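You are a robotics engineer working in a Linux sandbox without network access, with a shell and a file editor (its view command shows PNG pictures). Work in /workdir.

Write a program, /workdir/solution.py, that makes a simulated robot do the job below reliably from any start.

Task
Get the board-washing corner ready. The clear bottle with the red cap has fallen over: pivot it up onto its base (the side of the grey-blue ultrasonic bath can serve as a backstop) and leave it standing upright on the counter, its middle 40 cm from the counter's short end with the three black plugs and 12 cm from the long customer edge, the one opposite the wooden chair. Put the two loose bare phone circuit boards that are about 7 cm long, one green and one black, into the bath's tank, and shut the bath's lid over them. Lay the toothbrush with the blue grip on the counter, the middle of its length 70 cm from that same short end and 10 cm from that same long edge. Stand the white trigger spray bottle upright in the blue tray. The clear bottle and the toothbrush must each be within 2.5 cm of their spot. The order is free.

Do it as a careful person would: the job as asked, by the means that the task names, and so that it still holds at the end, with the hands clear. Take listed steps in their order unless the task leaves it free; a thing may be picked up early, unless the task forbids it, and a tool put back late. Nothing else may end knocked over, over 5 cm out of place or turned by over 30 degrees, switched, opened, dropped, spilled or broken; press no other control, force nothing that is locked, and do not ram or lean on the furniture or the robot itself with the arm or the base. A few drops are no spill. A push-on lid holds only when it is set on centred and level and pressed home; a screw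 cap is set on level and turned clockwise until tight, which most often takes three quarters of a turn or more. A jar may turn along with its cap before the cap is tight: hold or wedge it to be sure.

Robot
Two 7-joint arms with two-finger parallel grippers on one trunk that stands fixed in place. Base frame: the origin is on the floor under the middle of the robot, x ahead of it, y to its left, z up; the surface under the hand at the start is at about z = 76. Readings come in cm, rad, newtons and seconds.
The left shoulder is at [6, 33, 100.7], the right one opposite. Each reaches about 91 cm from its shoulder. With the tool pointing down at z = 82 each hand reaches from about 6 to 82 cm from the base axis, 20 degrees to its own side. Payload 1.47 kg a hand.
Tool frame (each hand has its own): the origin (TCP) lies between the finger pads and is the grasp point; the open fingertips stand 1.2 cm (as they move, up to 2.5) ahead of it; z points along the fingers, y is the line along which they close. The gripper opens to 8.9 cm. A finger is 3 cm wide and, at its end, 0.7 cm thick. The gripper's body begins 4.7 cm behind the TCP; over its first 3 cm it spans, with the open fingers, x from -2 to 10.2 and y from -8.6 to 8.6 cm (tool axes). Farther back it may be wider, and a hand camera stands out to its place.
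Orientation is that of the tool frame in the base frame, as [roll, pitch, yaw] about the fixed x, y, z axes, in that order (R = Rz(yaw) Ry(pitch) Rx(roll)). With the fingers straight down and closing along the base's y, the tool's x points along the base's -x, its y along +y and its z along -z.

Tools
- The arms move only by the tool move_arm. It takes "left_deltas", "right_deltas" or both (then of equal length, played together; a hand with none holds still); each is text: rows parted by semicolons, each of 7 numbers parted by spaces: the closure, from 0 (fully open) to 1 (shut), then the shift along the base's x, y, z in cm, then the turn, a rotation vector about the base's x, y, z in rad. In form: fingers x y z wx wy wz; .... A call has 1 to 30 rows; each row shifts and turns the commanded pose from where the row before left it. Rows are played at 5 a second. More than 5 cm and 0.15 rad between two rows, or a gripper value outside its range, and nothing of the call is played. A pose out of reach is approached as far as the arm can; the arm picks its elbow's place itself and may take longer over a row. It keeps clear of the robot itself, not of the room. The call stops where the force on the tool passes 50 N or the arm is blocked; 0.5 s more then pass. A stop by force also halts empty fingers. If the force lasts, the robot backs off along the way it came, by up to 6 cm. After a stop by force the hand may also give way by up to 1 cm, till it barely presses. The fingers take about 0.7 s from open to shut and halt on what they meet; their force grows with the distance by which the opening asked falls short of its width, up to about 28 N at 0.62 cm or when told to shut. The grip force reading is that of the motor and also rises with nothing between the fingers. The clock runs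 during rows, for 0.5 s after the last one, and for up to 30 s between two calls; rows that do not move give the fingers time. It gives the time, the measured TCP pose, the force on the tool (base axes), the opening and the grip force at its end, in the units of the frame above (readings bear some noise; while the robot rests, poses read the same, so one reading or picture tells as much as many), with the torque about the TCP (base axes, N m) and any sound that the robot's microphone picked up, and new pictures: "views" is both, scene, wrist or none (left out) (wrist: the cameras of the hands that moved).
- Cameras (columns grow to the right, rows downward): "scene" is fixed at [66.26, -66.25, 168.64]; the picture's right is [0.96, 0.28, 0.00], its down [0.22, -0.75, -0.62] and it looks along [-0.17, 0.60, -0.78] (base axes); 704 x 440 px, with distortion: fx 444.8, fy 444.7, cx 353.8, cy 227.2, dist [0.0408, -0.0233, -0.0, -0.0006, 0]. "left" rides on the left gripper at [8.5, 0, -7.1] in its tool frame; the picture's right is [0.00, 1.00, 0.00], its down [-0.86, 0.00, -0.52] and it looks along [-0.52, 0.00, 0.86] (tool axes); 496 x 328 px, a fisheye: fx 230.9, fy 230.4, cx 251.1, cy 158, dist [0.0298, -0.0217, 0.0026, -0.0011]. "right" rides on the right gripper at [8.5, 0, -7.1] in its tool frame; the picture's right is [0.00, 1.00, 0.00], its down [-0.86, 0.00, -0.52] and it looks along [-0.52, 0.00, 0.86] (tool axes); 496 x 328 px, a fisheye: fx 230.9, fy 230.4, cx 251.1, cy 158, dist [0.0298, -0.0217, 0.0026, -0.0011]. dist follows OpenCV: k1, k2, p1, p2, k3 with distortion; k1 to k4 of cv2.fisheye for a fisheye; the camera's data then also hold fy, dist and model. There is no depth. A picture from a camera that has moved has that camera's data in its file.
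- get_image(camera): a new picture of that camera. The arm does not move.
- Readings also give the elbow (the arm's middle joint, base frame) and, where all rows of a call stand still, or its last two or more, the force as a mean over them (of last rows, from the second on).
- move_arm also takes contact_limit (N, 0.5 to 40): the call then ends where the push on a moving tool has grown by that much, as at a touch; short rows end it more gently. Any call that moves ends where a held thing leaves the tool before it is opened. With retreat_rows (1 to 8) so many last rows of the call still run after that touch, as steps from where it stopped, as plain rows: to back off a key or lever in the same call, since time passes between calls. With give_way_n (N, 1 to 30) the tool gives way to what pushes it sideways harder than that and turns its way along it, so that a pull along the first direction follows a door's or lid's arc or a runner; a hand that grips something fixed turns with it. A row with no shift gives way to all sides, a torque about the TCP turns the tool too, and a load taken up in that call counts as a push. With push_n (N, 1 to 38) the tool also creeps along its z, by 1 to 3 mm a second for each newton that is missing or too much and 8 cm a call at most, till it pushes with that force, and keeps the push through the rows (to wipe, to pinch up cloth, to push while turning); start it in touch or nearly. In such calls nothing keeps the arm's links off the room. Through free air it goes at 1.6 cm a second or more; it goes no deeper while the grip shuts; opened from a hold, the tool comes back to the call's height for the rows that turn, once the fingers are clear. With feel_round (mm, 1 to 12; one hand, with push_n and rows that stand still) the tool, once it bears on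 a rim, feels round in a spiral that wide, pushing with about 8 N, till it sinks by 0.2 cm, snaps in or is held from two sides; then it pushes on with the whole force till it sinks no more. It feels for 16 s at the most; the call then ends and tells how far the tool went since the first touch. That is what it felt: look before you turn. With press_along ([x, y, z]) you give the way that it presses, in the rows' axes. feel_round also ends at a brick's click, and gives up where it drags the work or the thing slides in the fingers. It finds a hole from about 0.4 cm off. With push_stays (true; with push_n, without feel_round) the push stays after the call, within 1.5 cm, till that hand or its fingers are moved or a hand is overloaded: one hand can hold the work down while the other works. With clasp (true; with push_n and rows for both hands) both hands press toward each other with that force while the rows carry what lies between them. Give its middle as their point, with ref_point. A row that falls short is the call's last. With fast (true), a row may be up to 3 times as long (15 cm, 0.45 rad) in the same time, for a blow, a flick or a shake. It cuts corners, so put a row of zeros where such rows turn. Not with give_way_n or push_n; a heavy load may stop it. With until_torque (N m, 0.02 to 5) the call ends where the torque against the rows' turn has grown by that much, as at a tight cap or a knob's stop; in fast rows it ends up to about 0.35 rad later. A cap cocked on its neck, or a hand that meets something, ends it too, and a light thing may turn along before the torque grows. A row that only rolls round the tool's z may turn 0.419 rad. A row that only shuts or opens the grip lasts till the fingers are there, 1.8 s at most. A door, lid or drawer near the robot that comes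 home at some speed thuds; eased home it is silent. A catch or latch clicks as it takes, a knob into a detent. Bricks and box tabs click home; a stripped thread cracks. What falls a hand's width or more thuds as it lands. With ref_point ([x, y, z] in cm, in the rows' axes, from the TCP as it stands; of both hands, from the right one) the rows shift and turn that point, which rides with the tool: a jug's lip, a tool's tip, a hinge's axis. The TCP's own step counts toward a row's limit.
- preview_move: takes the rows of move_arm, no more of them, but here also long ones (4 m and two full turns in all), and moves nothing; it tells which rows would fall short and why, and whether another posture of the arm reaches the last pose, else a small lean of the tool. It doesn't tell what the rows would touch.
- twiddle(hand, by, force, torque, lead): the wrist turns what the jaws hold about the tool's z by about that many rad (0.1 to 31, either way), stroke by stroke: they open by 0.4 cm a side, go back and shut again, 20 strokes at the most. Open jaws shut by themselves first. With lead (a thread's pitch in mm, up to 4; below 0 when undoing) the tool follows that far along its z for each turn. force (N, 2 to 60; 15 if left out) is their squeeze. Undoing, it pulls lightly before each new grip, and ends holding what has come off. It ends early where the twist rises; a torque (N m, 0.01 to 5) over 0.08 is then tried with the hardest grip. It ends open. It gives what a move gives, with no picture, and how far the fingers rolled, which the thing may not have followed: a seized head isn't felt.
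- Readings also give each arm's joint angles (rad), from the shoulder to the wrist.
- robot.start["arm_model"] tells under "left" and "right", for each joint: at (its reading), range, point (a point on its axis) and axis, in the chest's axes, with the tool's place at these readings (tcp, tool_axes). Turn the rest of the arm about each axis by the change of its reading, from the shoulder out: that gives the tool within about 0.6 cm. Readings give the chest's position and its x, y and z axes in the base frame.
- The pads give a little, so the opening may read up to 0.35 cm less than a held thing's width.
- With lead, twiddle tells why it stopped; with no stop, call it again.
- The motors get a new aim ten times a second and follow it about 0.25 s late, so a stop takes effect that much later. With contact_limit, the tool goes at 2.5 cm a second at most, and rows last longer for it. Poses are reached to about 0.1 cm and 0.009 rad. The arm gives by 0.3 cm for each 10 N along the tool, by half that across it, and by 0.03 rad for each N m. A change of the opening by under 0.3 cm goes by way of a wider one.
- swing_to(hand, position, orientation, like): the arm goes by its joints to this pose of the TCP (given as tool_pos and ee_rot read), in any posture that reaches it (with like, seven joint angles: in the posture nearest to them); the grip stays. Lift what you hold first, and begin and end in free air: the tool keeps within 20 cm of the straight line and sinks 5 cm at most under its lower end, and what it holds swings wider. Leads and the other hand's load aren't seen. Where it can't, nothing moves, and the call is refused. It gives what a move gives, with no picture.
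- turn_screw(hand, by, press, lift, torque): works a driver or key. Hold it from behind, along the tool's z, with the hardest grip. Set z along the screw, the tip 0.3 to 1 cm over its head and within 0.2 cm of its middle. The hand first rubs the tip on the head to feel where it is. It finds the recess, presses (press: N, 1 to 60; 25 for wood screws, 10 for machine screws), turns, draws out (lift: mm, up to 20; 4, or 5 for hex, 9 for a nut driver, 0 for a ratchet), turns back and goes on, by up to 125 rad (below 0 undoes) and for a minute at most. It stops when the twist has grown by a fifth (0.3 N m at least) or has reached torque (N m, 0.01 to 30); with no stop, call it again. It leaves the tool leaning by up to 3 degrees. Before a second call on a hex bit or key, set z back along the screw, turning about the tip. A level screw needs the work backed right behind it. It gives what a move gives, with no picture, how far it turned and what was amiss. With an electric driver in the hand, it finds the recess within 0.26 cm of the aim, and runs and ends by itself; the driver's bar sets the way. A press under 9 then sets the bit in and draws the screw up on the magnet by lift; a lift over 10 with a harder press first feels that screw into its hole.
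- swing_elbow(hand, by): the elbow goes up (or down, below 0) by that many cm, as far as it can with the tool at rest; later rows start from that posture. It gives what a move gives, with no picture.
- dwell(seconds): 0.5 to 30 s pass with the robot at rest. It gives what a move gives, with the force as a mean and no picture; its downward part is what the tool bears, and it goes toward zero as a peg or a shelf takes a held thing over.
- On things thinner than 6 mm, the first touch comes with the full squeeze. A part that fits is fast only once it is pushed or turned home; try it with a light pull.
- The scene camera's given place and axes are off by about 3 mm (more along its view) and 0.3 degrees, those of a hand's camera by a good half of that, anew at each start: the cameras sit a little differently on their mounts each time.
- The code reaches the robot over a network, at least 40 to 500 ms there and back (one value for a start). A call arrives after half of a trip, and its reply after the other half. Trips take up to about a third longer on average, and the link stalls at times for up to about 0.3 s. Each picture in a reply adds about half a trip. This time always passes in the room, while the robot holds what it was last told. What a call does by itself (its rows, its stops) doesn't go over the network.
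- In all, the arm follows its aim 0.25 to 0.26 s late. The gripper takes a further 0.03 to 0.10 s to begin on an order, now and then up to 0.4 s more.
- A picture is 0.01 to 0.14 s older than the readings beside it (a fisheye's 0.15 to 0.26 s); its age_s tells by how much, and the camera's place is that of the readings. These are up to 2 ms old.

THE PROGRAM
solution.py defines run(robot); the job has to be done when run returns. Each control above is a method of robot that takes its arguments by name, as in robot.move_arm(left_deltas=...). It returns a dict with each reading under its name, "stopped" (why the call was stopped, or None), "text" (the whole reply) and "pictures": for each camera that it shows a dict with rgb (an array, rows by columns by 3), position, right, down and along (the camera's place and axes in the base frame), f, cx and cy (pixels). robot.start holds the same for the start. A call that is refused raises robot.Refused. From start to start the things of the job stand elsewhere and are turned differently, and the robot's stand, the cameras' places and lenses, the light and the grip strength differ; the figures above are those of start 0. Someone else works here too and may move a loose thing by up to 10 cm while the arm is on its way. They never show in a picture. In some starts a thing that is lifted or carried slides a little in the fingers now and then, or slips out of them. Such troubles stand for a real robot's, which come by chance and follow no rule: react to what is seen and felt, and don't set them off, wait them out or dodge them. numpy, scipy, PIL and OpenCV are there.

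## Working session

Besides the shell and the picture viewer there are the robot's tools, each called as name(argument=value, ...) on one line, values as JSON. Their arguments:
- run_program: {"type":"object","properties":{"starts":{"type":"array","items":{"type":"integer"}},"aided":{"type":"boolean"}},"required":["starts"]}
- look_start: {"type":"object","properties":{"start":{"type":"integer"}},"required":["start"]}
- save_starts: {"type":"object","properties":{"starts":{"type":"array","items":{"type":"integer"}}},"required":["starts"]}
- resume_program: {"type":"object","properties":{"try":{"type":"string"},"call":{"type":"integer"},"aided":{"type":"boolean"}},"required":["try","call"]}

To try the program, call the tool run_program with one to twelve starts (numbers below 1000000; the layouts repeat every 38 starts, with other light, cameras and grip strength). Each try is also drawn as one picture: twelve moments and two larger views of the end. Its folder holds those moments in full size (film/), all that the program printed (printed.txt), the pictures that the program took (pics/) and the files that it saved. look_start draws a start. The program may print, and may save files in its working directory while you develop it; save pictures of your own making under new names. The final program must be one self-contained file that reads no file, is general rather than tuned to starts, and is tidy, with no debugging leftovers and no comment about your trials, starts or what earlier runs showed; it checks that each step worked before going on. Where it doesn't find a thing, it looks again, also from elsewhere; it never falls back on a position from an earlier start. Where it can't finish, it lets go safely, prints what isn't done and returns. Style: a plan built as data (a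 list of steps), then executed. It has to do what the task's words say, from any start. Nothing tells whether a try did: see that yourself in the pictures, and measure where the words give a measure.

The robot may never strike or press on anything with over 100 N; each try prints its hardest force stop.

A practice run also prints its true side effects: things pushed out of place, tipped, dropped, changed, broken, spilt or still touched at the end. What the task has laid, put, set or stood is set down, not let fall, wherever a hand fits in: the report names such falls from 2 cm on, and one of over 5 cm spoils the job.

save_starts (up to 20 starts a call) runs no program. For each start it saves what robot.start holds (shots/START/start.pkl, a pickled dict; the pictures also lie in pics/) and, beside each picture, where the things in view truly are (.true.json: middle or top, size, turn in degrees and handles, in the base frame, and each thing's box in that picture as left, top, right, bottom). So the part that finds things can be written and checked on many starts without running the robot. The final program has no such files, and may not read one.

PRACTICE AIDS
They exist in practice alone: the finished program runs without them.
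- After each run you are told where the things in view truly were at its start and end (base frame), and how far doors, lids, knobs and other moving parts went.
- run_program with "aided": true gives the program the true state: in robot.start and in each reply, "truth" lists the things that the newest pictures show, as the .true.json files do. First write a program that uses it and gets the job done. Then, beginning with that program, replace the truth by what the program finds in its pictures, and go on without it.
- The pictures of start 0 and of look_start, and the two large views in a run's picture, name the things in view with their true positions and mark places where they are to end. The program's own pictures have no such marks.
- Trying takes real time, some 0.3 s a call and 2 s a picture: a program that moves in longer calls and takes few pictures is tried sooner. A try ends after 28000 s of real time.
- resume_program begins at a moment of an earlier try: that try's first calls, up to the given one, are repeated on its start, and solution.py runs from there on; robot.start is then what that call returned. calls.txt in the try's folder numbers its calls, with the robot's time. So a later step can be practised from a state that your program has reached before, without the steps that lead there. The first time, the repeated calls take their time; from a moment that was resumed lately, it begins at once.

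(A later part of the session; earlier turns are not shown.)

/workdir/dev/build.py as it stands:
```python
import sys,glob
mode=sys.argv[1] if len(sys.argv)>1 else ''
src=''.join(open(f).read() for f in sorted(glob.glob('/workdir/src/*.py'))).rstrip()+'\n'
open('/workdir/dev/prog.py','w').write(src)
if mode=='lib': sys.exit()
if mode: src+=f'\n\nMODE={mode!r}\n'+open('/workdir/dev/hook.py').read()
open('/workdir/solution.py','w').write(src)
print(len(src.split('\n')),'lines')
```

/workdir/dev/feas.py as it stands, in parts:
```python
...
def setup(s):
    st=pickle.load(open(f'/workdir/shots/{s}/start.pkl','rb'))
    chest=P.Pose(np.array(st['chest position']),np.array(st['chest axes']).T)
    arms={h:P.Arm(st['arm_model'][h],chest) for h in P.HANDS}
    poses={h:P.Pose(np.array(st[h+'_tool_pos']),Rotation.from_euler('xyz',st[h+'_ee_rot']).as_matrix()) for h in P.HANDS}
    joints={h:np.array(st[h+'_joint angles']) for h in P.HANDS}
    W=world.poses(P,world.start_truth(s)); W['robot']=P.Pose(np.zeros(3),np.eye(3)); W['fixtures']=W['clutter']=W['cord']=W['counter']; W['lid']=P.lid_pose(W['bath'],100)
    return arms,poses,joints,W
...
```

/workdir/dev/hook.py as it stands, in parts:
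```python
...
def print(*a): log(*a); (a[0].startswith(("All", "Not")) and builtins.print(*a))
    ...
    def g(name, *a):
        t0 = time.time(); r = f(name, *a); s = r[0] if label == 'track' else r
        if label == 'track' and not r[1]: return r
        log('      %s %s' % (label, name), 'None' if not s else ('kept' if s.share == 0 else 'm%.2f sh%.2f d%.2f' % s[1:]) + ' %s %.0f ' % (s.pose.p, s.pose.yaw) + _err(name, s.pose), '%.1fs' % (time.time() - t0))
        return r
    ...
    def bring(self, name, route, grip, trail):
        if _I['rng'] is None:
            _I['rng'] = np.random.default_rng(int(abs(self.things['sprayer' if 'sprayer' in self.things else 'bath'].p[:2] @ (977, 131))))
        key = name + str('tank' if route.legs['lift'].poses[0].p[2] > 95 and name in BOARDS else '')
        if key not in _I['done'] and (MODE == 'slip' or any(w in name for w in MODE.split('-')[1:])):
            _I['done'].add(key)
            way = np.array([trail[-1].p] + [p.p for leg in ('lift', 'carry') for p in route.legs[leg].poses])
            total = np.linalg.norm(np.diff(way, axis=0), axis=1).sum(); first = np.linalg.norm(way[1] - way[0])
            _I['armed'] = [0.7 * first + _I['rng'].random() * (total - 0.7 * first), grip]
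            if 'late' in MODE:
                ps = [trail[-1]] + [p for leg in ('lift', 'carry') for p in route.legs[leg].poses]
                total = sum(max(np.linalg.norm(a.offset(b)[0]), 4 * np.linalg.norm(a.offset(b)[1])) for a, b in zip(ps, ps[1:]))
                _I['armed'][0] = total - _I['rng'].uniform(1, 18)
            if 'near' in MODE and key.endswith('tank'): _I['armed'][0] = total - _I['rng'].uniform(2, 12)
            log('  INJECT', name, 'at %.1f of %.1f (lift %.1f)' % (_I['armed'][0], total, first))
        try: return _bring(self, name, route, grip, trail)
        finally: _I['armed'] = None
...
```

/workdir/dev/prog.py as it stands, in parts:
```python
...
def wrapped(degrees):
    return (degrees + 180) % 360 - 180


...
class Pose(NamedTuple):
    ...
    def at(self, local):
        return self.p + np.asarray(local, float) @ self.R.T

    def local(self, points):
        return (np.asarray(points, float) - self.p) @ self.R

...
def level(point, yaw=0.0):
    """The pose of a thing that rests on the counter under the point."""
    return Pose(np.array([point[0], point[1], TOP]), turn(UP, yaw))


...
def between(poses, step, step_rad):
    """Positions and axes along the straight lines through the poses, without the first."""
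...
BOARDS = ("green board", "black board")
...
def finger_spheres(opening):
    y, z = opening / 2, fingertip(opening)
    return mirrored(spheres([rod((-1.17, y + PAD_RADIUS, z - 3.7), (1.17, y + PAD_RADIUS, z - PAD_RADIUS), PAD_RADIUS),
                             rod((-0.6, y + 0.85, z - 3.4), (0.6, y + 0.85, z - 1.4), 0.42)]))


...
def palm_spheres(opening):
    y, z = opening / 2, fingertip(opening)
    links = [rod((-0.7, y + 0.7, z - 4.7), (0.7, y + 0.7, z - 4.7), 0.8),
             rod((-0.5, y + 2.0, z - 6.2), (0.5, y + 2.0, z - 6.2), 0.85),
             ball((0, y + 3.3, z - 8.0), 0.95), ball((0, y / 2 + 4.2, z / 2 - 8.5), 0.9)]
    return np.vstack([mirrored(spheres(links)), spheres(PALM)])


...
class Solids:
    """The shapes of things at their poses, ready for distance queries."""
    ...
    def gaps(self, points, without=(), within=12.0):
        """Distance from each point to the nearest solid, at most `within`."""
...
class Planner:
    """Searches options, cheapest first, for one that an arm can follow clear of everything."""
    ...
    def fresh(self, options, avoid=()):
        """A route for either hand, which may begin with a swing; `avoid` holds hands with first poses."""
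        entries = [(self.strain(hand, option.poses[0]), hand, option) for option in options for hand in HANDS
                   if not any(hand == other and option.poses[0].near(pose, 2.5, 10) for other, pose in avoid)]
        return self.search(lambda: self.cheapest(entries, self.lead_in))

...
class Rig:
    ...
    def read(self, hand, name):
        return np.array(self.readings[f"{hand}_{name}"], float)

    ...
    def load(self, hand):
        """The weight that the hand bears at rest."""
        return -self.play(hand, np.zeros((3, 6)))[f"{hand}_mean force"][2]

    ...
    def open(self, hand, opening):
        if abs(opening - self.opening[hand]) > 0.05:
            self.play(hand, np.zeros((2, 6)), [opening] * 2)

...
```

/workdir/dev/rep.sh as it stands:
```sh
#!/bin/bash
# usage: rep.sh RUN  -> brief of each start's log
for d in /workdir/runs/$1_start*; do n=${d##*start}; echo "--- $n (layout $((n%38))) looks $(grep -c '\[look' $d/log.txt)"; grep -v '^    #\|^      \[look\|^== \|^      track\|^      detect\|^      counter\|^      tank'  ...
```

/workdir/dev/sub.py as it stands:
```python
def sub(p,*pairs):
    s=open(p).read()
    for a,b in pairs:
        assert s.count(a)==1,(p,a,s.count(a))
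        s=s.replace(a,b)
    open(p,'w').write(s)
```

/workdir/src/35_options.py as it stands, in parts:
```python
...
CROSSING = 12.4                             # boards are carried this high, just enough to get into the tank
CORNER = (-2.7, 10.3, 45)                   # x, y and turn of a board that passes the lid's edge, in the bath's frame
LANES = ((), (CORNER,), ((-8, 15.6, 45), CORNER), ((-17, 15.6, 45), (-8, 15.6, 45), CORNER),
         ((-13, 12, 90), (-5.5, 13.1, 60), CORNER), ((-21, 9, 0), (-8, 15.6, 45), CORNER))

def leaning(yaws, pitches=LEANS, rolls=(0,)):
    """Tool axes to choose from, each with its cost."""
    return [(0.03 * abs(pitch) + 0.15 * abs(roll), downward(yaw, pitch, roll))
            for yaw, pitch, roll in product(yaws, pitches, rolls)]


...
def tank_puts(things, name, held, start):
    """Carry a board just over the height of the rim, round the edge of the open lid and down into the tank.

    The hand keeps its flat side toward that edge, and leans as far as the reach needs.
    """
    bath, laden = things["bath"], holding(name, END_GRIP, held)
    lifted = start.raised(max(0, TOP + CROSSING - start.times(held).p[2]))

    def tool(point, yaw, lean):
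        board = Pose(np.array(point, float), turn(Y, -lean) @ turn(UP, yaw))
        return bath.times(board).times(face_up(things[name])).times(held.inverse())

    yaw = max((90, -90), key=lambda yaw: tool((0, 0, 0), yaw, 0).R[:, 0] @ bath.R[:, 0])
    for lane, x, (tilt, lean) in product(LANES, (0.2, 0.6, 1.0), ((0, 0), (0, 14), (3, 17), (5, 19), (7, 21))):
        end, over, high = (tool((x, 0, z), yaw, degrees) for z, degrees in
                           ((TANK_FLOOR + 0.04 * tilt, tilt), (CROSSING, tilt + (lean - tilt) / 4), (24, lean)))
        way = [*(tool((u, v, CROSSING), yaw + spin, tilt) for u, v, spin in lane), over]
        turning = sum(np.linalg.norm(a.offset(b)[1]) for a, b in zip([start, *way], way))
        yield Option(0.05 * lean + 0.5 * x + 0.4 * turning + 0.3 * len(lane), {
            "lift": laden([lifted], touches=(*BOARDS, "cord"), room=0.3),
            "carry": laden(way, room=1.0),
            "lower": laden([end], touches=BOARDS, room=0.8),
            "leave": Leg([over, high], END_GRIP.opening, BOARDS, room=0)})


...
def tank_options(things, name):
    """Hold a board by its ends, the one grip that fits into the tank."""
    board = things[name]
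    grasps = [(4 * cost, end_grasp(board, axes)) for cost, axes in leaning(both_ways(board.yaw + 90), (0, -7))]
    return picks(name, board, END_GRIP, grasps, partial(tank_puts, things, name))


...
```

```bash
cd /workdir; cat > /tmp/dbg2.py <<'E'
import sys; sys.path.insert(0,'/workdir/dev')
import numpy as np, prog as P, feas
np.set_printoptions(precision=1,suppress=True)
for s,bi in ((7,0),(23,1),(36,1),(1,0)):
    b=P.BOARDS[bi]
    arms,poses,joints,W=feas.setup(s); W['bottle']=P.level(W['counter'].at((5,-44,0))); S=P.Solids(W)
    pl=P.Planner(arms,poses,joints,S); r=pl.fresh(P.tank_options(W,b)); L=r.legs['carry']
    print(s,[(W['bath'].local(p.p),round(P.wrapped(p.yaw-W['bath'].yaw))) for p in [r.legs['lift'].poses[-1],*L.poses]], 'grasp pitch',round(np.degrees(np.arcsin(r.legs['reach'].poses[-1].R[2,0]))))
    pts,ax=P.between([r.legs['lift'].poses[-1],*L.poses],1.0,0.1)
    for nm,rows in (('load',L.load),('fing',P.finger_spheres(L.opening)),('palm',P.palm_spheres(L.opening))):
        m=pts[:,None]+rows[:,:3]@ax.transpose(0,2,1); g=S.gaps(m,(b,'counter'))-rows[:,3]; i,j=np.unravel_index(g.argmin(),g.shape)
        print('  ',nm,round(g.min(),2),'at',W['bath'].local(pts[i]),'sphere',rows[j],W['bath'].local(m[i,j]))
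E
OMP_NUM_THREADS=1 python3 /tmp/dbg2.py
```

```text
7 [(array([-15.2,   3.2,  13.9]), -157), (array([-21.5,   9. ,  13.9]), 0), (array([-8.4, 15.3, 13.9]), 45), (array([-3.1, 10. , 13.9]), 45), (array([-0. ,  0. , 13.8]), 0)] grasp pitch -7
   load 0.7 at [-1.7  5.5 13.9] sphere [-1.6 -3.6  1.7  0. ] [-4.6  8.  12. ]
   fing 0.84 at [-1.7  5.5 13.9] sphere [-1.2 -4.   1.4  0.4] [-4.4  8.5 12.3]
   palm -0.06 at [-11.9  13.6  13.9] sphere [ 0.   6.9 -6.2  0.9] [-8.1  8.3 20.4]
23 [(array([-13.2,   8.1,  13.9]), -170), (array([-21.5,   9. ,  13.9]), 0), (array([-8.4, 15.3, 13.9]), 45), (array([-3.1, 10. , 13.9]), 45), (array([-0. ,  0. , 13.8]), 0)] grasp pitch -7
   load 0.7 at [-1.7  5.5 13.9] sphere [-1.6 -3.6  1.7  0. ] [-4.6  8.  12. ]
   fing 0.84 at [-1.7  5.5 13.9] sphere [-1.2 -4.   1.4  0.4] [-4.4  8.5 12.3]
   palm -0.06 at [-11.9  13.6  13.9] sphere [ 0.   6.9 -6.2  0.9] [-8.1  8.3 20.4]
36 [(array([-11.2,  20.3,  13.8]), -153), (array([-20.5,   9. ,  13.8]), 0), (array([-7.7, 16. , 13.8]), 45), (array([-2.4, 10.7, 13.8]), 45), (array([ 1. , -0. , 13.8]), 0)] grasp pitch 0
   load 0.62 at [-1.   6.3 13.8] sphere [-2.8 -3.6  1.4  0. ] [-4.9  8.3 12. ]
   fing 1.9 at [-1.   6.3 13.8] sphere [-1.2 -4.   1.4  0.4] [-3.6  9.3 12.1]
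   palm -0.12 at [-11.1  14.2  13.8] sphere [ 0.   6.9 -6.2  0.9] [-7.9  8.4 20.3]
1 [(array([-28.6,  10.7,  13.8]), 6), (array([-7.6, 16. , 13.8]), 45), (array([-2.3, 10.7, 13.8]), 45), (array([ 1. ,  0. , 13.8]), 0)] grasp pitch 0
   load 0.62 at [-0.9  6.3 13.8] sphere [-2.8 -3.6  1.4  0. ] [-4.9  8.3 12.1]
   fing 1.9 at [-0.9  6.3 13.8] sphere [-1.2 -4.   1.4  0.4] [-3.6  9.3 12.2]
   palm 0.88 at [-11.5  15.   13.8] sphere [ 0.   6.9 -6.2  0.9] [-7.5  9.6 20.2]
```

```bash
cd /workdir; python3 - <<'E'
import sys; sys.path.insert(0,'dev')
from sub import sub
s=open('src/35_options.py').read()
a=s.index('CORNER = '); b=s.index('\n\ndef leaning')
s=s[:a]+'''LANE = ((-21, 9, 0), (-17, 16, 45), (-8, 16, 45), (-2.6, 10.5, 45))     # their x, y and turn in the bath's frame
'''+s[b:]
open('src/35_options.py','w').write(s)
sub('src/35_options.py',("""    for lane, x, (tilt, lean) in product(LANES, (0.2, 0.6, 1.0), ((0, 0), (0, 14), (3, 17), (5, 19), (7, 21))):
""","""    lanes = [LANE[first:] for first in range(len(LANE) + 1)]
    for lane, x, (tilt, lean) in product(lanes, (0.2, 0.6, 1.0), ((0, 0), (0, 14), (3, 17), (5, 19), (7, 21))):
"""))
E
python3 dev/build.py lib; OMP_NUM_THREADS=1 python3 dev/tankfeas.py | sed 's/ h12.4//g; s/tilt/t/g' | tr '|' '\n' | grep -v 'gap0.[89][0-9] [01]s\|-- 0s'| cut -c1-120
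```

```text
 b(10,-31) l n4 x0.6 t0 gap0.94! 1s
8 [64. 20.] g(4,-27) l n4 x0.6 t0 gap0.94! 1s 
 b(17,-9) l n3 x1.0 t7 gap0.75 0s
 b(4,-22) l n4 x0.6 t0 gap0.94! 0s
 b(21,-25) l n4 x0.6 t3 gap0.75 0s
29 [74. 20.] g(15,-25) l n3 x0.6 t3 gap0.90! 5s 
 b(18,-32,83) -- 8s
```

```bash
cd /workdir; sed -i "s/route.legs\['lift'\].poses\[0\].p\[2\] > 95/route.legs['lift'].poses[0].p[2] > 85/g; s/total - _I\['rng'\].uniform(2, 12)/total - _I['rng'].uniform(2, 16)/" dev/hook.py; python3 dev/build.py dev-boards; OMP_NUM_THREADS=1 timeout 560 python3 dev/feas.py | cut -c1-220
```

```text
2021 lines
3 [25. 57.] g:L00 c0.4(0) b:--(0) pv:R23 c0.3(0) as:L00 c0.6(0) b:L00 c0.3(1)! sp:L00 c0.5(0) lid:L29 c0.1(0) br:R00 c0.1(0) spr:R00 c0.7(0) n4
8 [30. 52.] g:L00 c0.3(1)! b:L00 c0.4(0) pv:R23 c0.7(0) sp:L00 c0.7(0) lid:L29 c0.2(0) br:R00 c0.4(0) spr:R00 c0.8(0) n4
11 [30. 62.] g:--(0) b:L00 c0.3(0)! pv:L13 c0.2(2)! as:L00 c0.3(0) g:--(0) sh:L14 c0.1(0) g:L00 c0.6(0) sp:L00 c0.5(0) lid:L29 c0.2(0) br:R00 c0.4(0) spr:R00 c0.9(0) n4
14 [35. 52.] g:--(0) b:L00 c0.7(0) pv:L13 c0.2(0) as:L00 c0.8(0) g:--(0) sh:L42 c0.3(0)! g:L00 c0.4(0) sp:L00 c0.9(0) lid:L21 c0.4(0) br:R00 c0.5(0)
29 [40. 52.] g:--(0) b:--(0) pv:L23 c0.2(0) as:L00 c1.0(0) g:L00 c0.1(4)! b:--(0) sh:L29 c0.5(0) b:L00 c0.5(1) sp:L00 c1.0(0) lid:L29 c0.2(0) br:R15 c0.4(0)
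32 [68.52970773  4.90737726] g:R00 c0.1(0) b:R00 c0.1(0) pv:R23 c0.1(0) sp:R00 c0.8(0) lid:R29 c0.9(0) br:R15 c0.0(1) spr:R00 c0.7(0) n4!LONG[-15.  -0.]
35 [40. 47.] g:--(0) b:L00 c0.2(0) pv:L13 c0.2(0) as:L00 c1.0(0) g:--(0) sh:L29 c0.8(0) g:L00 c0.5(0) sp:L00 c1.0(0) lid:L29 c0.3(0) br:R08 c0.4(1) spr:R00 c1.0(1) n1!DIRECT
```

run_program(starts=[115,164,230,247,250,254], aided=true)

```text
start 115: the program ran to its end; ended at 310 s after 118 calls; force stops 0; side effects: none; picture: runs/040_start115/film.png
truly, at the start (base frame, cm): bath fluid bottle middle [57.8, 14.9, 79.2], turned 90.0 degrees; customer side top [52.5, -33.0, 76.0], turned 90.0 degrees; corroded green phone board middle [44.3, 25.6, 76.1], turned 96.0 degrees; ultrasonic tank top [73.5, 15.0, 81.3], turned 90.0 degrees; corroded black phone board middle [53.5, 34.1, 76.1], turned 156.0 degrees; bath lid middle [67.2, 15.0, 91.7], turned to 100.0 degrees (shut 0.0, open 100.0); board brush middle [77.5, -20.0, 76.8], turned 82.0 degrees; alcohol spray middle [53.8, -67.0, 89.5], turned -140.0 degrees; blue parts tray top [62.0, -17.0, 76.3], turned 90.0 degrees; lid middle [48.6, 14.9, 79.1], turned 90.0 degrees; blue parts tray middle [62.0, -17.0, 76.8], turned 90.0 degrees; ultrasonic bath plug middle [72.0, 40.9, 87.5], turned 0.0 degrees; ultrasonic bath middle [73.5, 12.3, 80.9], turned 90.0 degrees
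truly, at the end (base frame, cm): bath fluid bottle middle [50.3, 7.2, 85.9], turned -156.0 degrees; customer side top [52.5, -33.0, 76.0], turned 90.0 degrees; corroded green phone board middle [74.1, 15.3, 81.8], turned 92.0 degrees; ultrasonic tank top [73.5, 15.0, 81.3], turned 90.0 degrees; corroded black phone board middle [74.4, 15.3, 81.5], turned 91.0 degrees; bath lid middle [67.2, 15.0, 91.7], turned to 100.0 degrees (shut 0.0, open 100.0); board brush middle [77.5, -20.0, 76.8], turned 82.0 degrees; alcohol spray middle [53.8, -67.0, 89.5], turned -140.0 degrees; blue parts tray top [62.0, -17.0, 76.3], turned 90.0 degrees; bath start key middle [76.1, 4.3, 83.1], slid to -0.0 (shut 0.0, open 0.2); ultrasonic bath middle [73.5, 12.3, 80.9], turned 90.0 degrees; lid middle [50.3, 7.2, 95.0], turned -156.0 degrees; battery charger cord middle [82.7, 24.9, 77.2]; ultrasonic bath plug middle [72.0, 40.9, 87.5], turned 0.0 degrees; screen warmer middle [93.8, 19.5, 79.3], turned 90.0 degrees; warmer key middle [96.3, 10.2, 81.6], slid to -0.0 (shut 0.0, open 0.2)
truly, parts that move: bath lid turns from 0 (shut) to 100 (open) degrees: 100 at the start, 100 to 100 on the way, 100 at the end; alcohol spray trigger turns from 0 (shut) to 20 (open) degrees: -0 at the start, -0 to -0 on the way, -0 at the end; bath start key slides from 0 (shut) to 2 (open) mm: -0 at the start, -0 to -0 on the way, -0 at the end; warmer key slides from 0 (shut) to 2 (open) mm: -0 at the start, -0 to -0 on the way, -0 at the end
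All steps are done.

start 164: the program ran to its end; ended at 562 s after 214 calls; force stops 0; side effects: none; picture: runs/040_start164/film.png
truly, at the start (base frame, cm): bath fluid bottle middle [57.8, 24.9, 79.2], turned 90.0 degrees; customer side top [52.5, -23.0, 76.0], turned 90.0 degrees; corroded green phone board middle [42.5, 39.9, 76.1], turned 109.0 degrees; ultrasonic tank top [73.5, 25.0, 81.3], turned 90.0 degrees; corroded black phone board middle [62.5, 32.0, 76.1], turned -115.0 degrees; bath lid middle [67.2, 25.0, 91.7], turned to 100.0 degrees (shut 0.0, open 100.0); board brush middle [77.5, -10.0, 76.8], turned 82.0 degrees; alcohol spray middle [58.7, -50.5, 89.5], turned 90.0 degrees; blue parts tray top [62.0, -7.0, 76.3], turned 90.0 degrees; lid middle [48.6, 24.9, 79.1], turned 90.0 degrees; blue parts tray middle [62.0, -7.0, 76.8], turned 90.0 degrees; ultrasonic bath middle [73.5, 22.2, 80.9], turned 90.0 degrees; bath start key middle [76.1, 14.3, 83.1], slid to -0.0 (shut 0.0, open 0.2)
truly, at the end (base frame, cm): bath fluid bottle middle [51.0, 17.7, 85.9], turned 178.0 degrees; customer side top [52.5, -23.0, 76.0], turned 90.0 degrees; corroded green phone board middle [74.5, 25.7, 81.5], turned -84.0 degrees; ultrasonic tank top [73.5, 25.0, 81.3], turned 90.0 degrees; corroded black phone board middle [74.1, 25.8, 81.8], turned 94.0 degrees; bath lid middle [67.2, 25.0, 91.7], turned to 100.0 degrees (shut 0.0, open 100.0); board brush middle [77.5, -10.0, 76.8], turned 82.0 degrees; alcohol spray middle [58.7, -50.5, 89.5], turned 90.0 degrees; blue parts tray top [62.0, -7.0, 76.3], turned 90.0 degrees; bath start key middle [76.1, 14.3, 83.1], slid to -0.0 (shut 0.0, open 0.2); ultrasonic bath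 middle [73.5, 22.2, 80.9], turned 90.0 degrees; lid middle [51.0, 17.7, 95.0], turned 178.0 degrees; battery charger cord middle [82.7, 34.9, 77.2]; ultrasonic bath plug middle [72.0, 50.9, 87.5], turned 0.0 degrees; battery charger plug middle [82.5, 50.9, 87.5], turned 0.0 degrees; ultrasonic bath cord middle [72.4, 43.7, 78.0]
truly, parts that move: bath lid turns from 0 (shut) to 100 (open) degrees: 100 at the start, 100 to 100 on the way, 100 at the end; bath start key slides from 0 (shut) to 2 (open) mm: -0 at the start, -0 to -0 on the way, -0 at the end; alcohol spray trigger turns from 0 (shut) to 20 (open) degrees: -0 at the start, -0 to -0 on the way, -0 at the end; warmer key slides from 0 (shut) to 2 (open) mm: -0 at the start, -0 to -0 on the way, -0 at the end
All steps are done.

start 230: the program ran to its end; ended at 287 s after 119 calls; force stops 0; side effects: none; picture: runs/040_start230/film.png
truly, at the start (base frame, cm): bath fluid bottle middle [52.8, 14.9, 79.2], turned 90.0 degrees; customer side top [47.5, -33.0, 76.0], turned 90.0 degrees; corroded green phone board middle [44.9, 31.6, 76.1], turned -76.0 degrees; corroded black phone board middle [52.7, 26.3, 76.1], turned -141.0 degrees; bath lid middle [62.2, 15.0, 91.7], turned to 100.0 degrees (shut 0.0, open 100.0); board brush middle [72.5, -20.0, 76.8], turned 82.0 degrees; alcohol spray middle [46.6, -42.6, 89.5], turned -132.0 degrees; blue parts tray top [56.1, -13.3, 76.3], turned 108.0 degrees; alcohol spray trigger middle [49.0, -39.9, 98.5], turned to -0.0 degrees (shut 0.0, open 20.0); lid middle [43.6, 14.9, 79.1], turned 90.0 degrees; blue parts tray middle [56.1, -13.3, 76.8], turned 108.0 degrees
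truly, at the end (base frame, cm): bath fluid bottle middle [50.3, 10.9, 85.9], turned 5.0 degrees; customer side top [47.5, -33.0, 76.0], turned 90.0 degrees; ultrasonic tank top [68.5, 15.0, 81.3], turned 90.0 degrees; corroded black phone board middle [69.1, 15.2, 81.8], turned -88.0 degrees; bath lid middle [62.2, 15.0, 91.7], turned to 100.0 degrees (shut 0.0, open 100.0); board brush middle [72.5, -20.0, 76.8], turned 82.0 degrees; alcohol spray middle [46.6, -42.6, 89.5], turned -132.0 degrees; blue parts tray top [56.1, -13.3, 76.3], turned 108.0 degrees; lid middle [50.3, 10.9, 95.0], turned 5.0 degrees; bath start key middle [71.1, 4.3, 83.1], slid to -0.0 (shut 0.0, open 0.2); ultrasonic bath middle [68.5, 12.3, 80.9], turned 90.0 degrees; battery charger cord middle [77.7, 24.9, 77.2]; ultrasonic bath plug middle [67.0, 40.9, 87.5], turned 0.0 degrees; screen warmer middle [88.8, 19.5, 79.3], turned 90.0 degrees; battery charger plug middle [77.5, 40.9, 87.5], turned 0.0 degrees; warmer key middle [91.3, 10.2, 81.6], slid to -0.0 (shut 0.0, open 0.2)
truly, parts that move: bath lid turns from 0 (shut) to 100 (open) degrees: 100 at the start, 100 to 100 on the way, 100 at the end; alcohol spray trigger turns from 0 (shut) to 20 (open) degrees: -0 at the start, -0 to -0 on the way, -0 at the end; bath start key slides from 0 (shut) to 2 (open) mm: -0 at the start, -0 to -0 on the way, -0 at the end; warmer key slides from 0 (shut) to 2 (open) mm: -0 at the start, -0 to -0 on the way, -0 at the end
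All steps are done.

start 247: the program ran to its end; ended at 331 s after 113 calls; force stops 0; side effects: none; picture: runs/040_start247/film.png
truly, at the start (base frame, cm): bath fluid bottle middle [57.8, 19.9, 79.2], turned 90.0 degrees; customer side top [52.5, -28.0, 76.0], turned 90.0 degrees; corroded green phone board middle [53.9, 33.1, 76.1], turned 160.0 degrees; ultrasonic tank top [73.5, 20.0, 81.3], turned 90.0 degrees; corroded black phone board middle [43.0, 28.6, 76.1], turned -144.0 degrees; bath lid middle [67.2, 20.0, 91.7], turned to 100.0 degrees (shut 0.0, open 100.0); board brush middle [77.5, -15.0, 76.8], turned 82.0 degrees; alcohol spray middle [44.1, -39.0, 89.5], turned -61.0 degrees; blue parts tray top [60.0, -24.8, 76.3], turned -87.0 degrees; alcohol spray trigger middle [42.3, -35.8, 98.5], turned to -0.0 degrees (shut 0.0, open 20.0); lid middle [48.6, 19.9, 79.1], turned 90.0 degrees; blue parts tray middle [60.0, -24.8, 76.8], turned -87.0 degrees
truly, at the end (base frame, cm): bath fluid bottle middle [55.9, 16.5, 85.9], turned 6.0 degrees; customer side top [52.5, -28.0, 76.0], turned 90.0 degrees; corroded green phone board middle [74.4, 19.9, 81.5], turned 90.0 degrees; ultrasonic tank top [73.5, 20.0, 81.3], turned 90.0 degrees; corroded black phone board middle [74.3, 20.2, 81.8], turned -88.0 degrees; bath lid middle [67.2, 20.0, 91.7], turned to 100.0 degrees (shut 0.0, open 100.0); board brush middle [77.5, -15.0, 76.8], turned 82.0 degrees; alcohol spray middle [44.1, -39.0, 89.5], turned -61.0 degrees; blue parts tray top [60.0, -24.8, 76.3], turned -87.0 degrees; lid middle [55.9, 16.5, 95.0], turned 6.0 degrees; alcohol spray trigger middle [42.3, -35.8, 98.5], turned to -0.0 degrees (shut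 0.0, open 20.0); bath start key middle [76.1, 9.3, 83.1], slid to -0.0 (shut 0.0, open 0.2); ultrasonic bath middle [73.5, 17.2, 80.9], turned 90.0 degrees; ultrasonic bath plug middle [72.0, 45.9, 87.5], turned 0.0 degrees
truly, parts that move: bath lid turns from 0 (shut) to 100 (open) degrees: 100 at the start, 100 to 100 on the way, 100 at the end; alcohol spray trigger turns from 0 (shut) to 20 (open) degrees: -0 at the start, -0 to -0 on the way, -0 at the end; bath start key slides from 0 (shut) to 2 (open) mm: -0 at the start, -0 to -0 on the way, -0 at the end; warmer key slides from 0 (shut) to 2 (open) mm: -0 at the start, -0 to -0 on the way, -0 at the end
All steps are done.

start 250: the program ran to its end; ended at 296 s after 113 calls; force stops 0; side effects: none; picture: runs/040_start250/film.png
truly, at the start (base frame, cm): bath fluid bottle middle [57.8, 14.9, 79.2], turned 90.0 degrees; customer side top [52.5, -33.0, 76.0], turned 90.0 degrees; corroded green phone board middle [53.3, 27.3, 76.1], turned -39.0 degrees; ultrasonic tank top [73.5, 15.0, 81.3], turned 90.0 degrees; corroded black phone board middle [64.5, 26.8, 76.1], turned -93.0 degrees; bath lid middle [67.2, 15.0, 91.7], turned to 100.0 degrees (shut 0.0, open 100.0); board brush middle [77.5, -20.0, 76.8], turned 82.0 degrees; alcohol spray middle [63.1, -67.7, 89.5], turned 128.0 degrees; blue parts tray top [60.8, -25.3, 76.3], turned -100.0 degrees; blue parts tray middle [60.8, -25.3, 76.8], turned -100.0 degrees; lid middle [48.6, 14.9, 79.1], turned 90.0 degrees; black phone battery middle [71.0, -17.5, 76.3], turned 86.0 degrees; blue phone battery middle [71.5, -7.5, 76.3], turned 104.0 degrees; white phone battery middle [72.5, -25.0, 76.3], turned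 98.0 degrees
truly, at the end (base frame, cm): bath fluid bottle middle [49.9, 6.7, 85.9], turned -156.0 degrees; customer side top [52.5, -33.0, 76.0], turned 90.0 degrees; corroded green phone board middle [74.2, 15.2, 81.5], turned 91.0 degrees; ultrasonic tank top [73.5, 15.0, 81.3], turned 90.0 degrees; corroded black phone board middle [74.0, 14.8, 81.8], turned -89.0 degrees; bath lid middle [67.2, 15.0, 91.7], turned to 100.0 degrees (shut 0.0, open 100.0); board brush middle [77.5, -20.0, 76.8], turned 82.0 degrees; alcohol spray middle [63.1, -67.7, 89.5], turned 128.0 degrees; blue parts tray top [60.8, -25.3, 76.3], turned -100.0 degrees; bath start key middle [76.1, 4.3, 83.1], slid to -0.0 (shut 0.0, open 0.2); ultrasonic bath middle [73.5, 12.3, 80.9], turned 90.0 degrees; lid middle [49.9, 6.7, 95.0], turned -156.0 degrees; battery charger cord middle [82.7, 24.9, 77.2]; ultrasonic bath plug middle [72.0, 40.9, 87.5], turned 0.0 degrees; screen warmer middle [93.8, 19.5, 79.3], turned 90.0 degrees; warmer key middle [96.3, 10.2, 81.6], slid to -0.0 (shut 0.0, open 0.2)
truly, parts that move: bath lid turns from 0 (shut) to 100 (open) degrees: 100 at the start, 100 to 100 on the way, 100 at the end; bath start key slides from 0 (shut) to 2 (open) mm: -0 at the start, -0 to -0 on the way, -0 at the end; alcohol spray trigger turns from 0 (shut) to 20 (open) degrees: -0 at the start, -0 to -0 on the way, -0 at the end; warmer key slides from 0 (shut) to 2 (open) mm: -0 at the start, -0 to -0 on the way, -0 at the end
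All steps are done.

start 254: the program ran to its end; ended at 349 s after 136 calls; force stops 0; side effects: none; picture: runs/040_start254/film.png
truly, at the start (base frame, cm): bath fluid bottle middle [47.8, 19.9, 79.2], turned 90.0 degrees; customer side top [42.5, -28.0, 76.0], turned 90.0 degrees; corroded green phone board middle [37.2, 35.1, 76.1], turned -71.0 degrees; ultrasonic tank top [63.5, 20.0, 81.3], turned 90.0 degrees; corroded black phone board middle [42.4, 24.4, 76.1], turned -79.0 degrees; bath lid middle [57.2, 20.0, 91.7], turned to 100.0 degrees (shut 0.0, open 100.0); board brush middle [67.5, -15.0, 76.8], turned 82.0 degrees; alcohol spray middle [35.1, -41.5, 89.5], turned -90.0 degrees; blue parts tray top [51.1, -12.4, 76.3], turned 99.0 degrees; alcohol spray trigger middle [35.1, -37.9, 98.5], turned to -0.0 degrees (shut 0.0, open 20.0); lid middle [38.6, 19.9, 79.1], turned 90.0 degrees; blue parts tray middle [51.1, -12.4, 76.8], turned 99.0 degrees; ultrasonic bath middle [63.5, 17.2, 80.9], turned 90.0 degrees; ultrasonic bath plug middle [62.0, 45.9, 87.5], turned 0.0 degrees; bath start key middle [66.1, 9.3, 83.1], slid to -0.0 (shut 0.0, open 0.2); black phone battery middle [61.0, -12.5, 76.3], turned 86.0 degrees
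truly, at the end (base frame, cm): bath fluid bottle middle [39.9, 7.7, 85.9], turned 29.0 degrees; customer side top [42.5, -28.0, 76.0], turned 90.0 degrees; corroded green phone board middle [64.0, 20.2, 81.5], turned -89.0 degrees; ultrasonic tank top [63.5, 20.0, 81.3], turned 90.0 degrees; corroded black phone board middle [64.0, 20.7, 81.8], turned -88.0 degrees; bath lid middle [57.2, 20.0, 91.7], turned to 100.0 degrees (shut 0.0, open 100.0); board brush middle [67.5, -15.0, 76.8], turned 82.0 degrees; alcohol spray middle [35.1, -41.5, 89.5], turned -90.0 degrees; blue parts tray top [51.1, -12.4, 76.3], turned 99.0 degrees; bath start key middle [66.1, 9.3, 83.1], slid to -0.0 (shut 0.0, open 0.2); ultrasonic bath middle [63.5, 17.2, 80.9], turned 90.0 degrees; lid middle [39.9, 7.7, 95.0], turned 29.0 degrees; battery charger cord middle [72.7, 29.9, 77.2]; ultrasonic bath plug middle [62.0, 45.9, 87.5], turned 0.0 degrees; battery charger plug middle [72.5, 45.9, 87.5], turned 0.0 degrees; alcohol spray trigger middle [35.1, -37.9, 98.5], turned to -0.0 degrees (shut 0.0, open 20.0)
truly, parts that move: bath lid turns from 0 (shut) to 100 (open) degrees: 100 at the start, 100 to 100 on the way, 100 at the end; alcohol spray trigger turns from 0 (shut) to 20 (open) degrees: -0 at the start, -0 to -0 on the way, -0 at the end; bath start key slides from 0 (shut) to 2 (open) mm: -0 at the start, -0 to -0 on the way, -0 at the end; warmer key slides from 0 (shut) to 2 (open) mm: -0 at the start, -0 to -0 on the way, -0 at the end
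All steps are done.
```

```bash
cd /workdir; python3 dev/slips.py | grep '^040'; dev/rep.sh 040 | cut -c1-140; grep -h 'track bath' runs/040*/log.txt | grep -v kept | cut -c1-120; python3 - <<'E'
import pickle,glob
fs=sorted(glob.glob('/workdir/runs/040_start230/look*.pkl'))
for f in fs:
    d=pickle.load(open(f,'rb')); print(f[-6:-4],[(k[9:14],v['centre']) for k,v in d['truth'].items() if 'green phone' in k],end='; ')
E
```

```text
040_start115 carries 3 ['green z14 d10 w7.19 thud']
040_start164 carries 4 ['green z12 d0 w7.20', 'green z14 d19 w7.24 thud', 'green z14 d29 w7.20', 'black z14 d22 w7.22']
040_start230 carries 3 ['black z14 d6 w7.21 thud']
040_start247 carries 3 ['green z14 d1 w7.23', 'green z2']
040_start254 carries 2 ['black z12 d22 w7.17']
--- 115 (layout 1) looks 18
put the green board into the tank if it lies free: the left arm : the held thing left the tool
put the green board into the tank if it lies free: no free way to handle the green board was found
All steps are done.
--- 164 (layout 12) looks 43
put the green board into the tank if it lies free: the left arm : the held thing left the tool
put the green board into the tank if it lies free: the left arm : the held thing left the tool
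put the green board into the tank if it lies free: no free way to handle the green board was found
put the black board into the tank if it lies free: no free way to handle the black board was found
put the green board into the tank: the left arm : the held thing left the tool
put the green board into the tank: the green board has fallen into the tank
put the black board into the tank: the left arm : the held thing left the tool
put the black board into the tank: the black board has fallen into the tank
All steps are done.
      1       track black board m0.03 sh0.96 d0.66 [62.72 32.28 76.  ] 63 err [0.32 0.28 0.  ] 179 BAD 0.8s
--- 230 (layout 2) looks 18
put the black board into the tank if it lies free: the left arm : the held thing left the tool
put the black board into the tank if it lies free: no free way to handle the black board was found
All steps are done.
--- 247 (layout 19) looks 17
put the green board into the tank if it lies free: the left arm : the held thing left the tool
put the green board into the tank if it lies free: the fingers did not get hold of the green board
All steps are done.
--- 250 (layout 22) looks 18
put the black board into the tank if it lies free: no free way to handle the black board was found
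All steps are done.
--- 254 (layout 26) looks 26
put the black board into the tank if it lies free: no free way to handle the black board was found
put the black board into the tank: the left arm : the held thing left the tool
put the black board into the tank: the black board has fallen into the tank
All steps are done.
      3       track black board kept [42.24 24.44 76.  ] 103 err [-0.16  0.04  0.  ] -178 BAD 0.1s
      1       track black board m0.12 sh0.75 d0.57 [42.24 24.44 76.  ] 103 err [-0.16  0.04  0.  ] -178 BAD 0.9s
      1       track black board kept [42.24 24.44 76.  ] 103 err [-0.16  0.04  0.  ] -178 BAD 0.0s
      track bath m0.05 sh1.00 d1.03 [73.4 14.7 76. ] 2 err [-0.1 -0.3  0. ] 2 stale 1.0s
      track bath m0.07 sh0.94 d0.87 [73.9 15.2 76. ] 1 err [0.4 0.2 0. ] 1 stale 0.9s
      track bath m0.08 sh0.66 d0.53 [73.8 15.1 76. ] 1 err [0.3 0.1 0. ] 1 stale 0.9s
      track bath m0.13 sh0.99 d0.52 [73.7 15.1 76. ] 2 err [0.2 0.1 0. ] 2 stale 0.8s
      track bath m0.09 sh0.67 d0.52 [73.9 15.1 76. ] 1 err [0.4 0.1 0. ] 1 stale 0.5s
      track bath m0.13 sh0.99 d0.52 [73.7 15.1 76. ] 2 err [0.2 0.1 0. ] 2 stale 0.7s
      track bath m0.04 sh0.74 d1.10 [74.  25.1 76. ] 1 err [0.5 0.1 0. ] 1 stale 2.2s
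      track bath m0.07 sh1.00 d1.15 [73.6 24.8 76. ] 3 err [ 0.1 -0.2  0. ] 3 stale 0.9s
      track bath m0.08 sh1.00 d0.78 [73.7 25.3 76. ] 2 err [0.2 0.3 0. ] 2 stale 1.0s
      track bath m0.07 sh0.69 d0.85 [74.  24.8 76. ] 2 err [ 0.5 -0.2  0. ] 2 stale 0.8s
      track bath m0.15 sh1.00 d0.69 [73.8 25.3 76. ] 1 err [0.3 0.3 0. ] 1 stale 0.7s
      track bath m0.15 sh1.00 d0.67 [73.7 25.3 76. ] 1 err [0.2 0.3 0. ] 1 stale 0.6s
      track bath m0.13 sh1.00 d0.70 [73.8 25.3 76. ] 2 err [0.3 0.3 0. ] 2 stale 0.8s
      track bath m0.15 sh1.00 d0.67 [73.7 25.3 76. ] 2 err [0.2 0.3 0. ] 2 stale 0.8s
      track bath m0.05 sh0.71 d1.15 [69.  15.3 76. ] 1 err [0.5 0.3 0. ] 1 stale 1.6s
      track bath m0.08 sh1.00 d1.04 [68.3 15.  76. ] 2 err [-0.2  0.   0. ] 2 stale 0.8s
      track bath m0.05 sh0.71 d0.51 [68.9 15.2 76. ] 1 err [0.4 0.2 0. ] 1 stale 1.5s
      track bath m0.13 sh1.00 d0.52 [68.7 15.2 76. ] 2 err [0.2 0.2 0. ] 2 stale 0.8s
      track bath m0.04 sh0.68 d0.53 [68.9 15.2 76. ] 1 err [0.4 0.2 0. ] 1 stale 0.6s
      track bath m0.12 sh1.00 d0.52 [68.7 15.2 76. ] 2 err [0.2 0.2 0. ] 2 stale 0.6s
      track bath m0.04 sh0.70 d1.17 [74.1 20.2 76. ] 1 err [0.6 0.2 0. ] 1 stale 0.9s
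      track bath m0.08 sh1.00 d1.15 [73.3 19.8 76. ] 2 err [-0.2 -0.2  0. ] 2 stale 1.7s
      track bath m0.10 sh0.90 d0.91 [74.2 20.2 76. ] 0 err [0.7 0.2 0. ] 0 stale 0.9s
      track bath m0.07 sh0.66 d0.54 [74.1 20.2 76. ] 1 err [0.6 0.2 0. ] 1 stale 1.0s
      track bath m0.14 sh0.99 d0.52 [73.9 20.2 76. ] 2 err [0.4 0.2 0. ] 2 stale 0.7s
      track bath m0.07 sh0.67 d0.52 [74.1 20.2 76. ] 1 err [0.6 0.2 0. ] 1 stale 0.9s
      track bath m0.14 sh0.99 d0.52 [73.9 20.2 76. ] 2 err [0.4 0.2 0. ] 2 stale 0.8s
      track bath m0.06 sh0.77 d1.07 [74.  14.9 76. ] 1 err [ 0.5 -0.1  0. ] 1 stale 2.4s
      track bath m0.07 sh1.00 d1.04 [73.4 15.  76. ] 2 err [-0.1  0.   0. ] 2 stale 0.7s
      track bath m0.08 sh0.68 d0.51 [73.9 14.9 76. ] 1 err [ 0.4 -0.1  0. ] 1 stale 0.8s
      track bath m0.14 sh1.00 d0.52 [73.8 14.9 76. ] 1 err [ 0.3 -0.1  0. ] 1 stale 0.9s
      track bath m0.07 sh0.67 d0.53 [73.9 14.9 76. ] 1 err [ 0.4 -0.1  0. ] 1 stale 0.8s
      track bath m0.13 sh0.99 d0.52 [73.8 14.9 76. ] 2 err [ 0.3 -0.1  0. ] 2 stale 1.0s
      track bath m0.06 sh0.80 d1.01 [63.5 20.3 76. ] 1 err [-0.   0.3  0. ] 1 stale 2.1s
      track bath m0.05 sh1.00 d1.04 [63.1 19.8 76. ] 2 err [-0.4 -0.2  0. ] 2 stale 0.7s
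      track bath m0.08 sh0.70 d0.52 [63.7 20.  76. ] 1 err [ 0.2 -0.   0. ] 1 stale 0.7s
      track bath m0.12 sh1.00 d0.52 [63.4 20.1 76. ] 2 err [-0.1  0.1  0. ] 2 stale 0.7s
      track bath m0.07 sh0.68 d0.54 [63.7 20.  76. ] 1 err [ 0.2 -0.   0. ] 1 stale 0.5s
00 [('green', [44.9, 31.6, 76.1])]; 01 [('green', [44.9, 31.6, 76.1])]; 02 [('green', [44.9, 31.6, 76.1])]; 03 [('green', [44.9, 31.6, 76.1])]; 04 [('green', [44.9, 31.6, 76.1])]; 05 [('green', [68.7, 15.2, 88.2])]; 06 [('green', [68.9, 15.1, 81.5])]; 07 [('green', [68.9, 15.1, 81.5])]; 08 [('green', [68.9, 15.1, 81.5])]; 09 [('green', [68.9, 15.1, 81.5])]; 10 [('green', [68.9, 15.1, 81.5])]; 11 [('green', [68.9, 15.1, 81.5])]; 12 [('green', [68.9, 15.1, 81.5])]; 13 [('green', [68.9, 15.1, 81.5])]; 14 [('green', [68.9, 15.1, 81.5])]; 15 [('green', [68.9, 15.1, 81.5])]; 16 [('green', [68.9, 15.1, 81.5])]; 17 [('green', [68.9, 15.1, 81.5])]; 
```

```bash
cd /workdir && ls && wc -l src/* && cat dev/build.py
```

```text
dev
pics
runs
shots
solution.py
src
start0
v
  115 src/10_geometry.py
  163 src/20_shapes.py
  247 src/30_planning.py
  349 src/35_options.py
  116 src/40_rig.py
  404 src/50_vision.py
  435 src/70_job.py
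   56 src/80_plan.py
 1885 total
import sys,glob
mode=sys.argv[1] if len(sys.argv)>1 else ''
src=''.join(open(f).read() for f in sorted(glob.glob('/workdir/src/*.py'))).rstrip()+'\n'
open('/workdir/dev/prog.py','w').write(src)
if mode=='lib': sys.exit()
if mode: src+=f'\n\nMODE={mode!r}\n'+open('/workdir/dev/hook.py').read()
open('/workdir/solution.py','w').write(src)
print(len(src.split('\n')),'lines')
```

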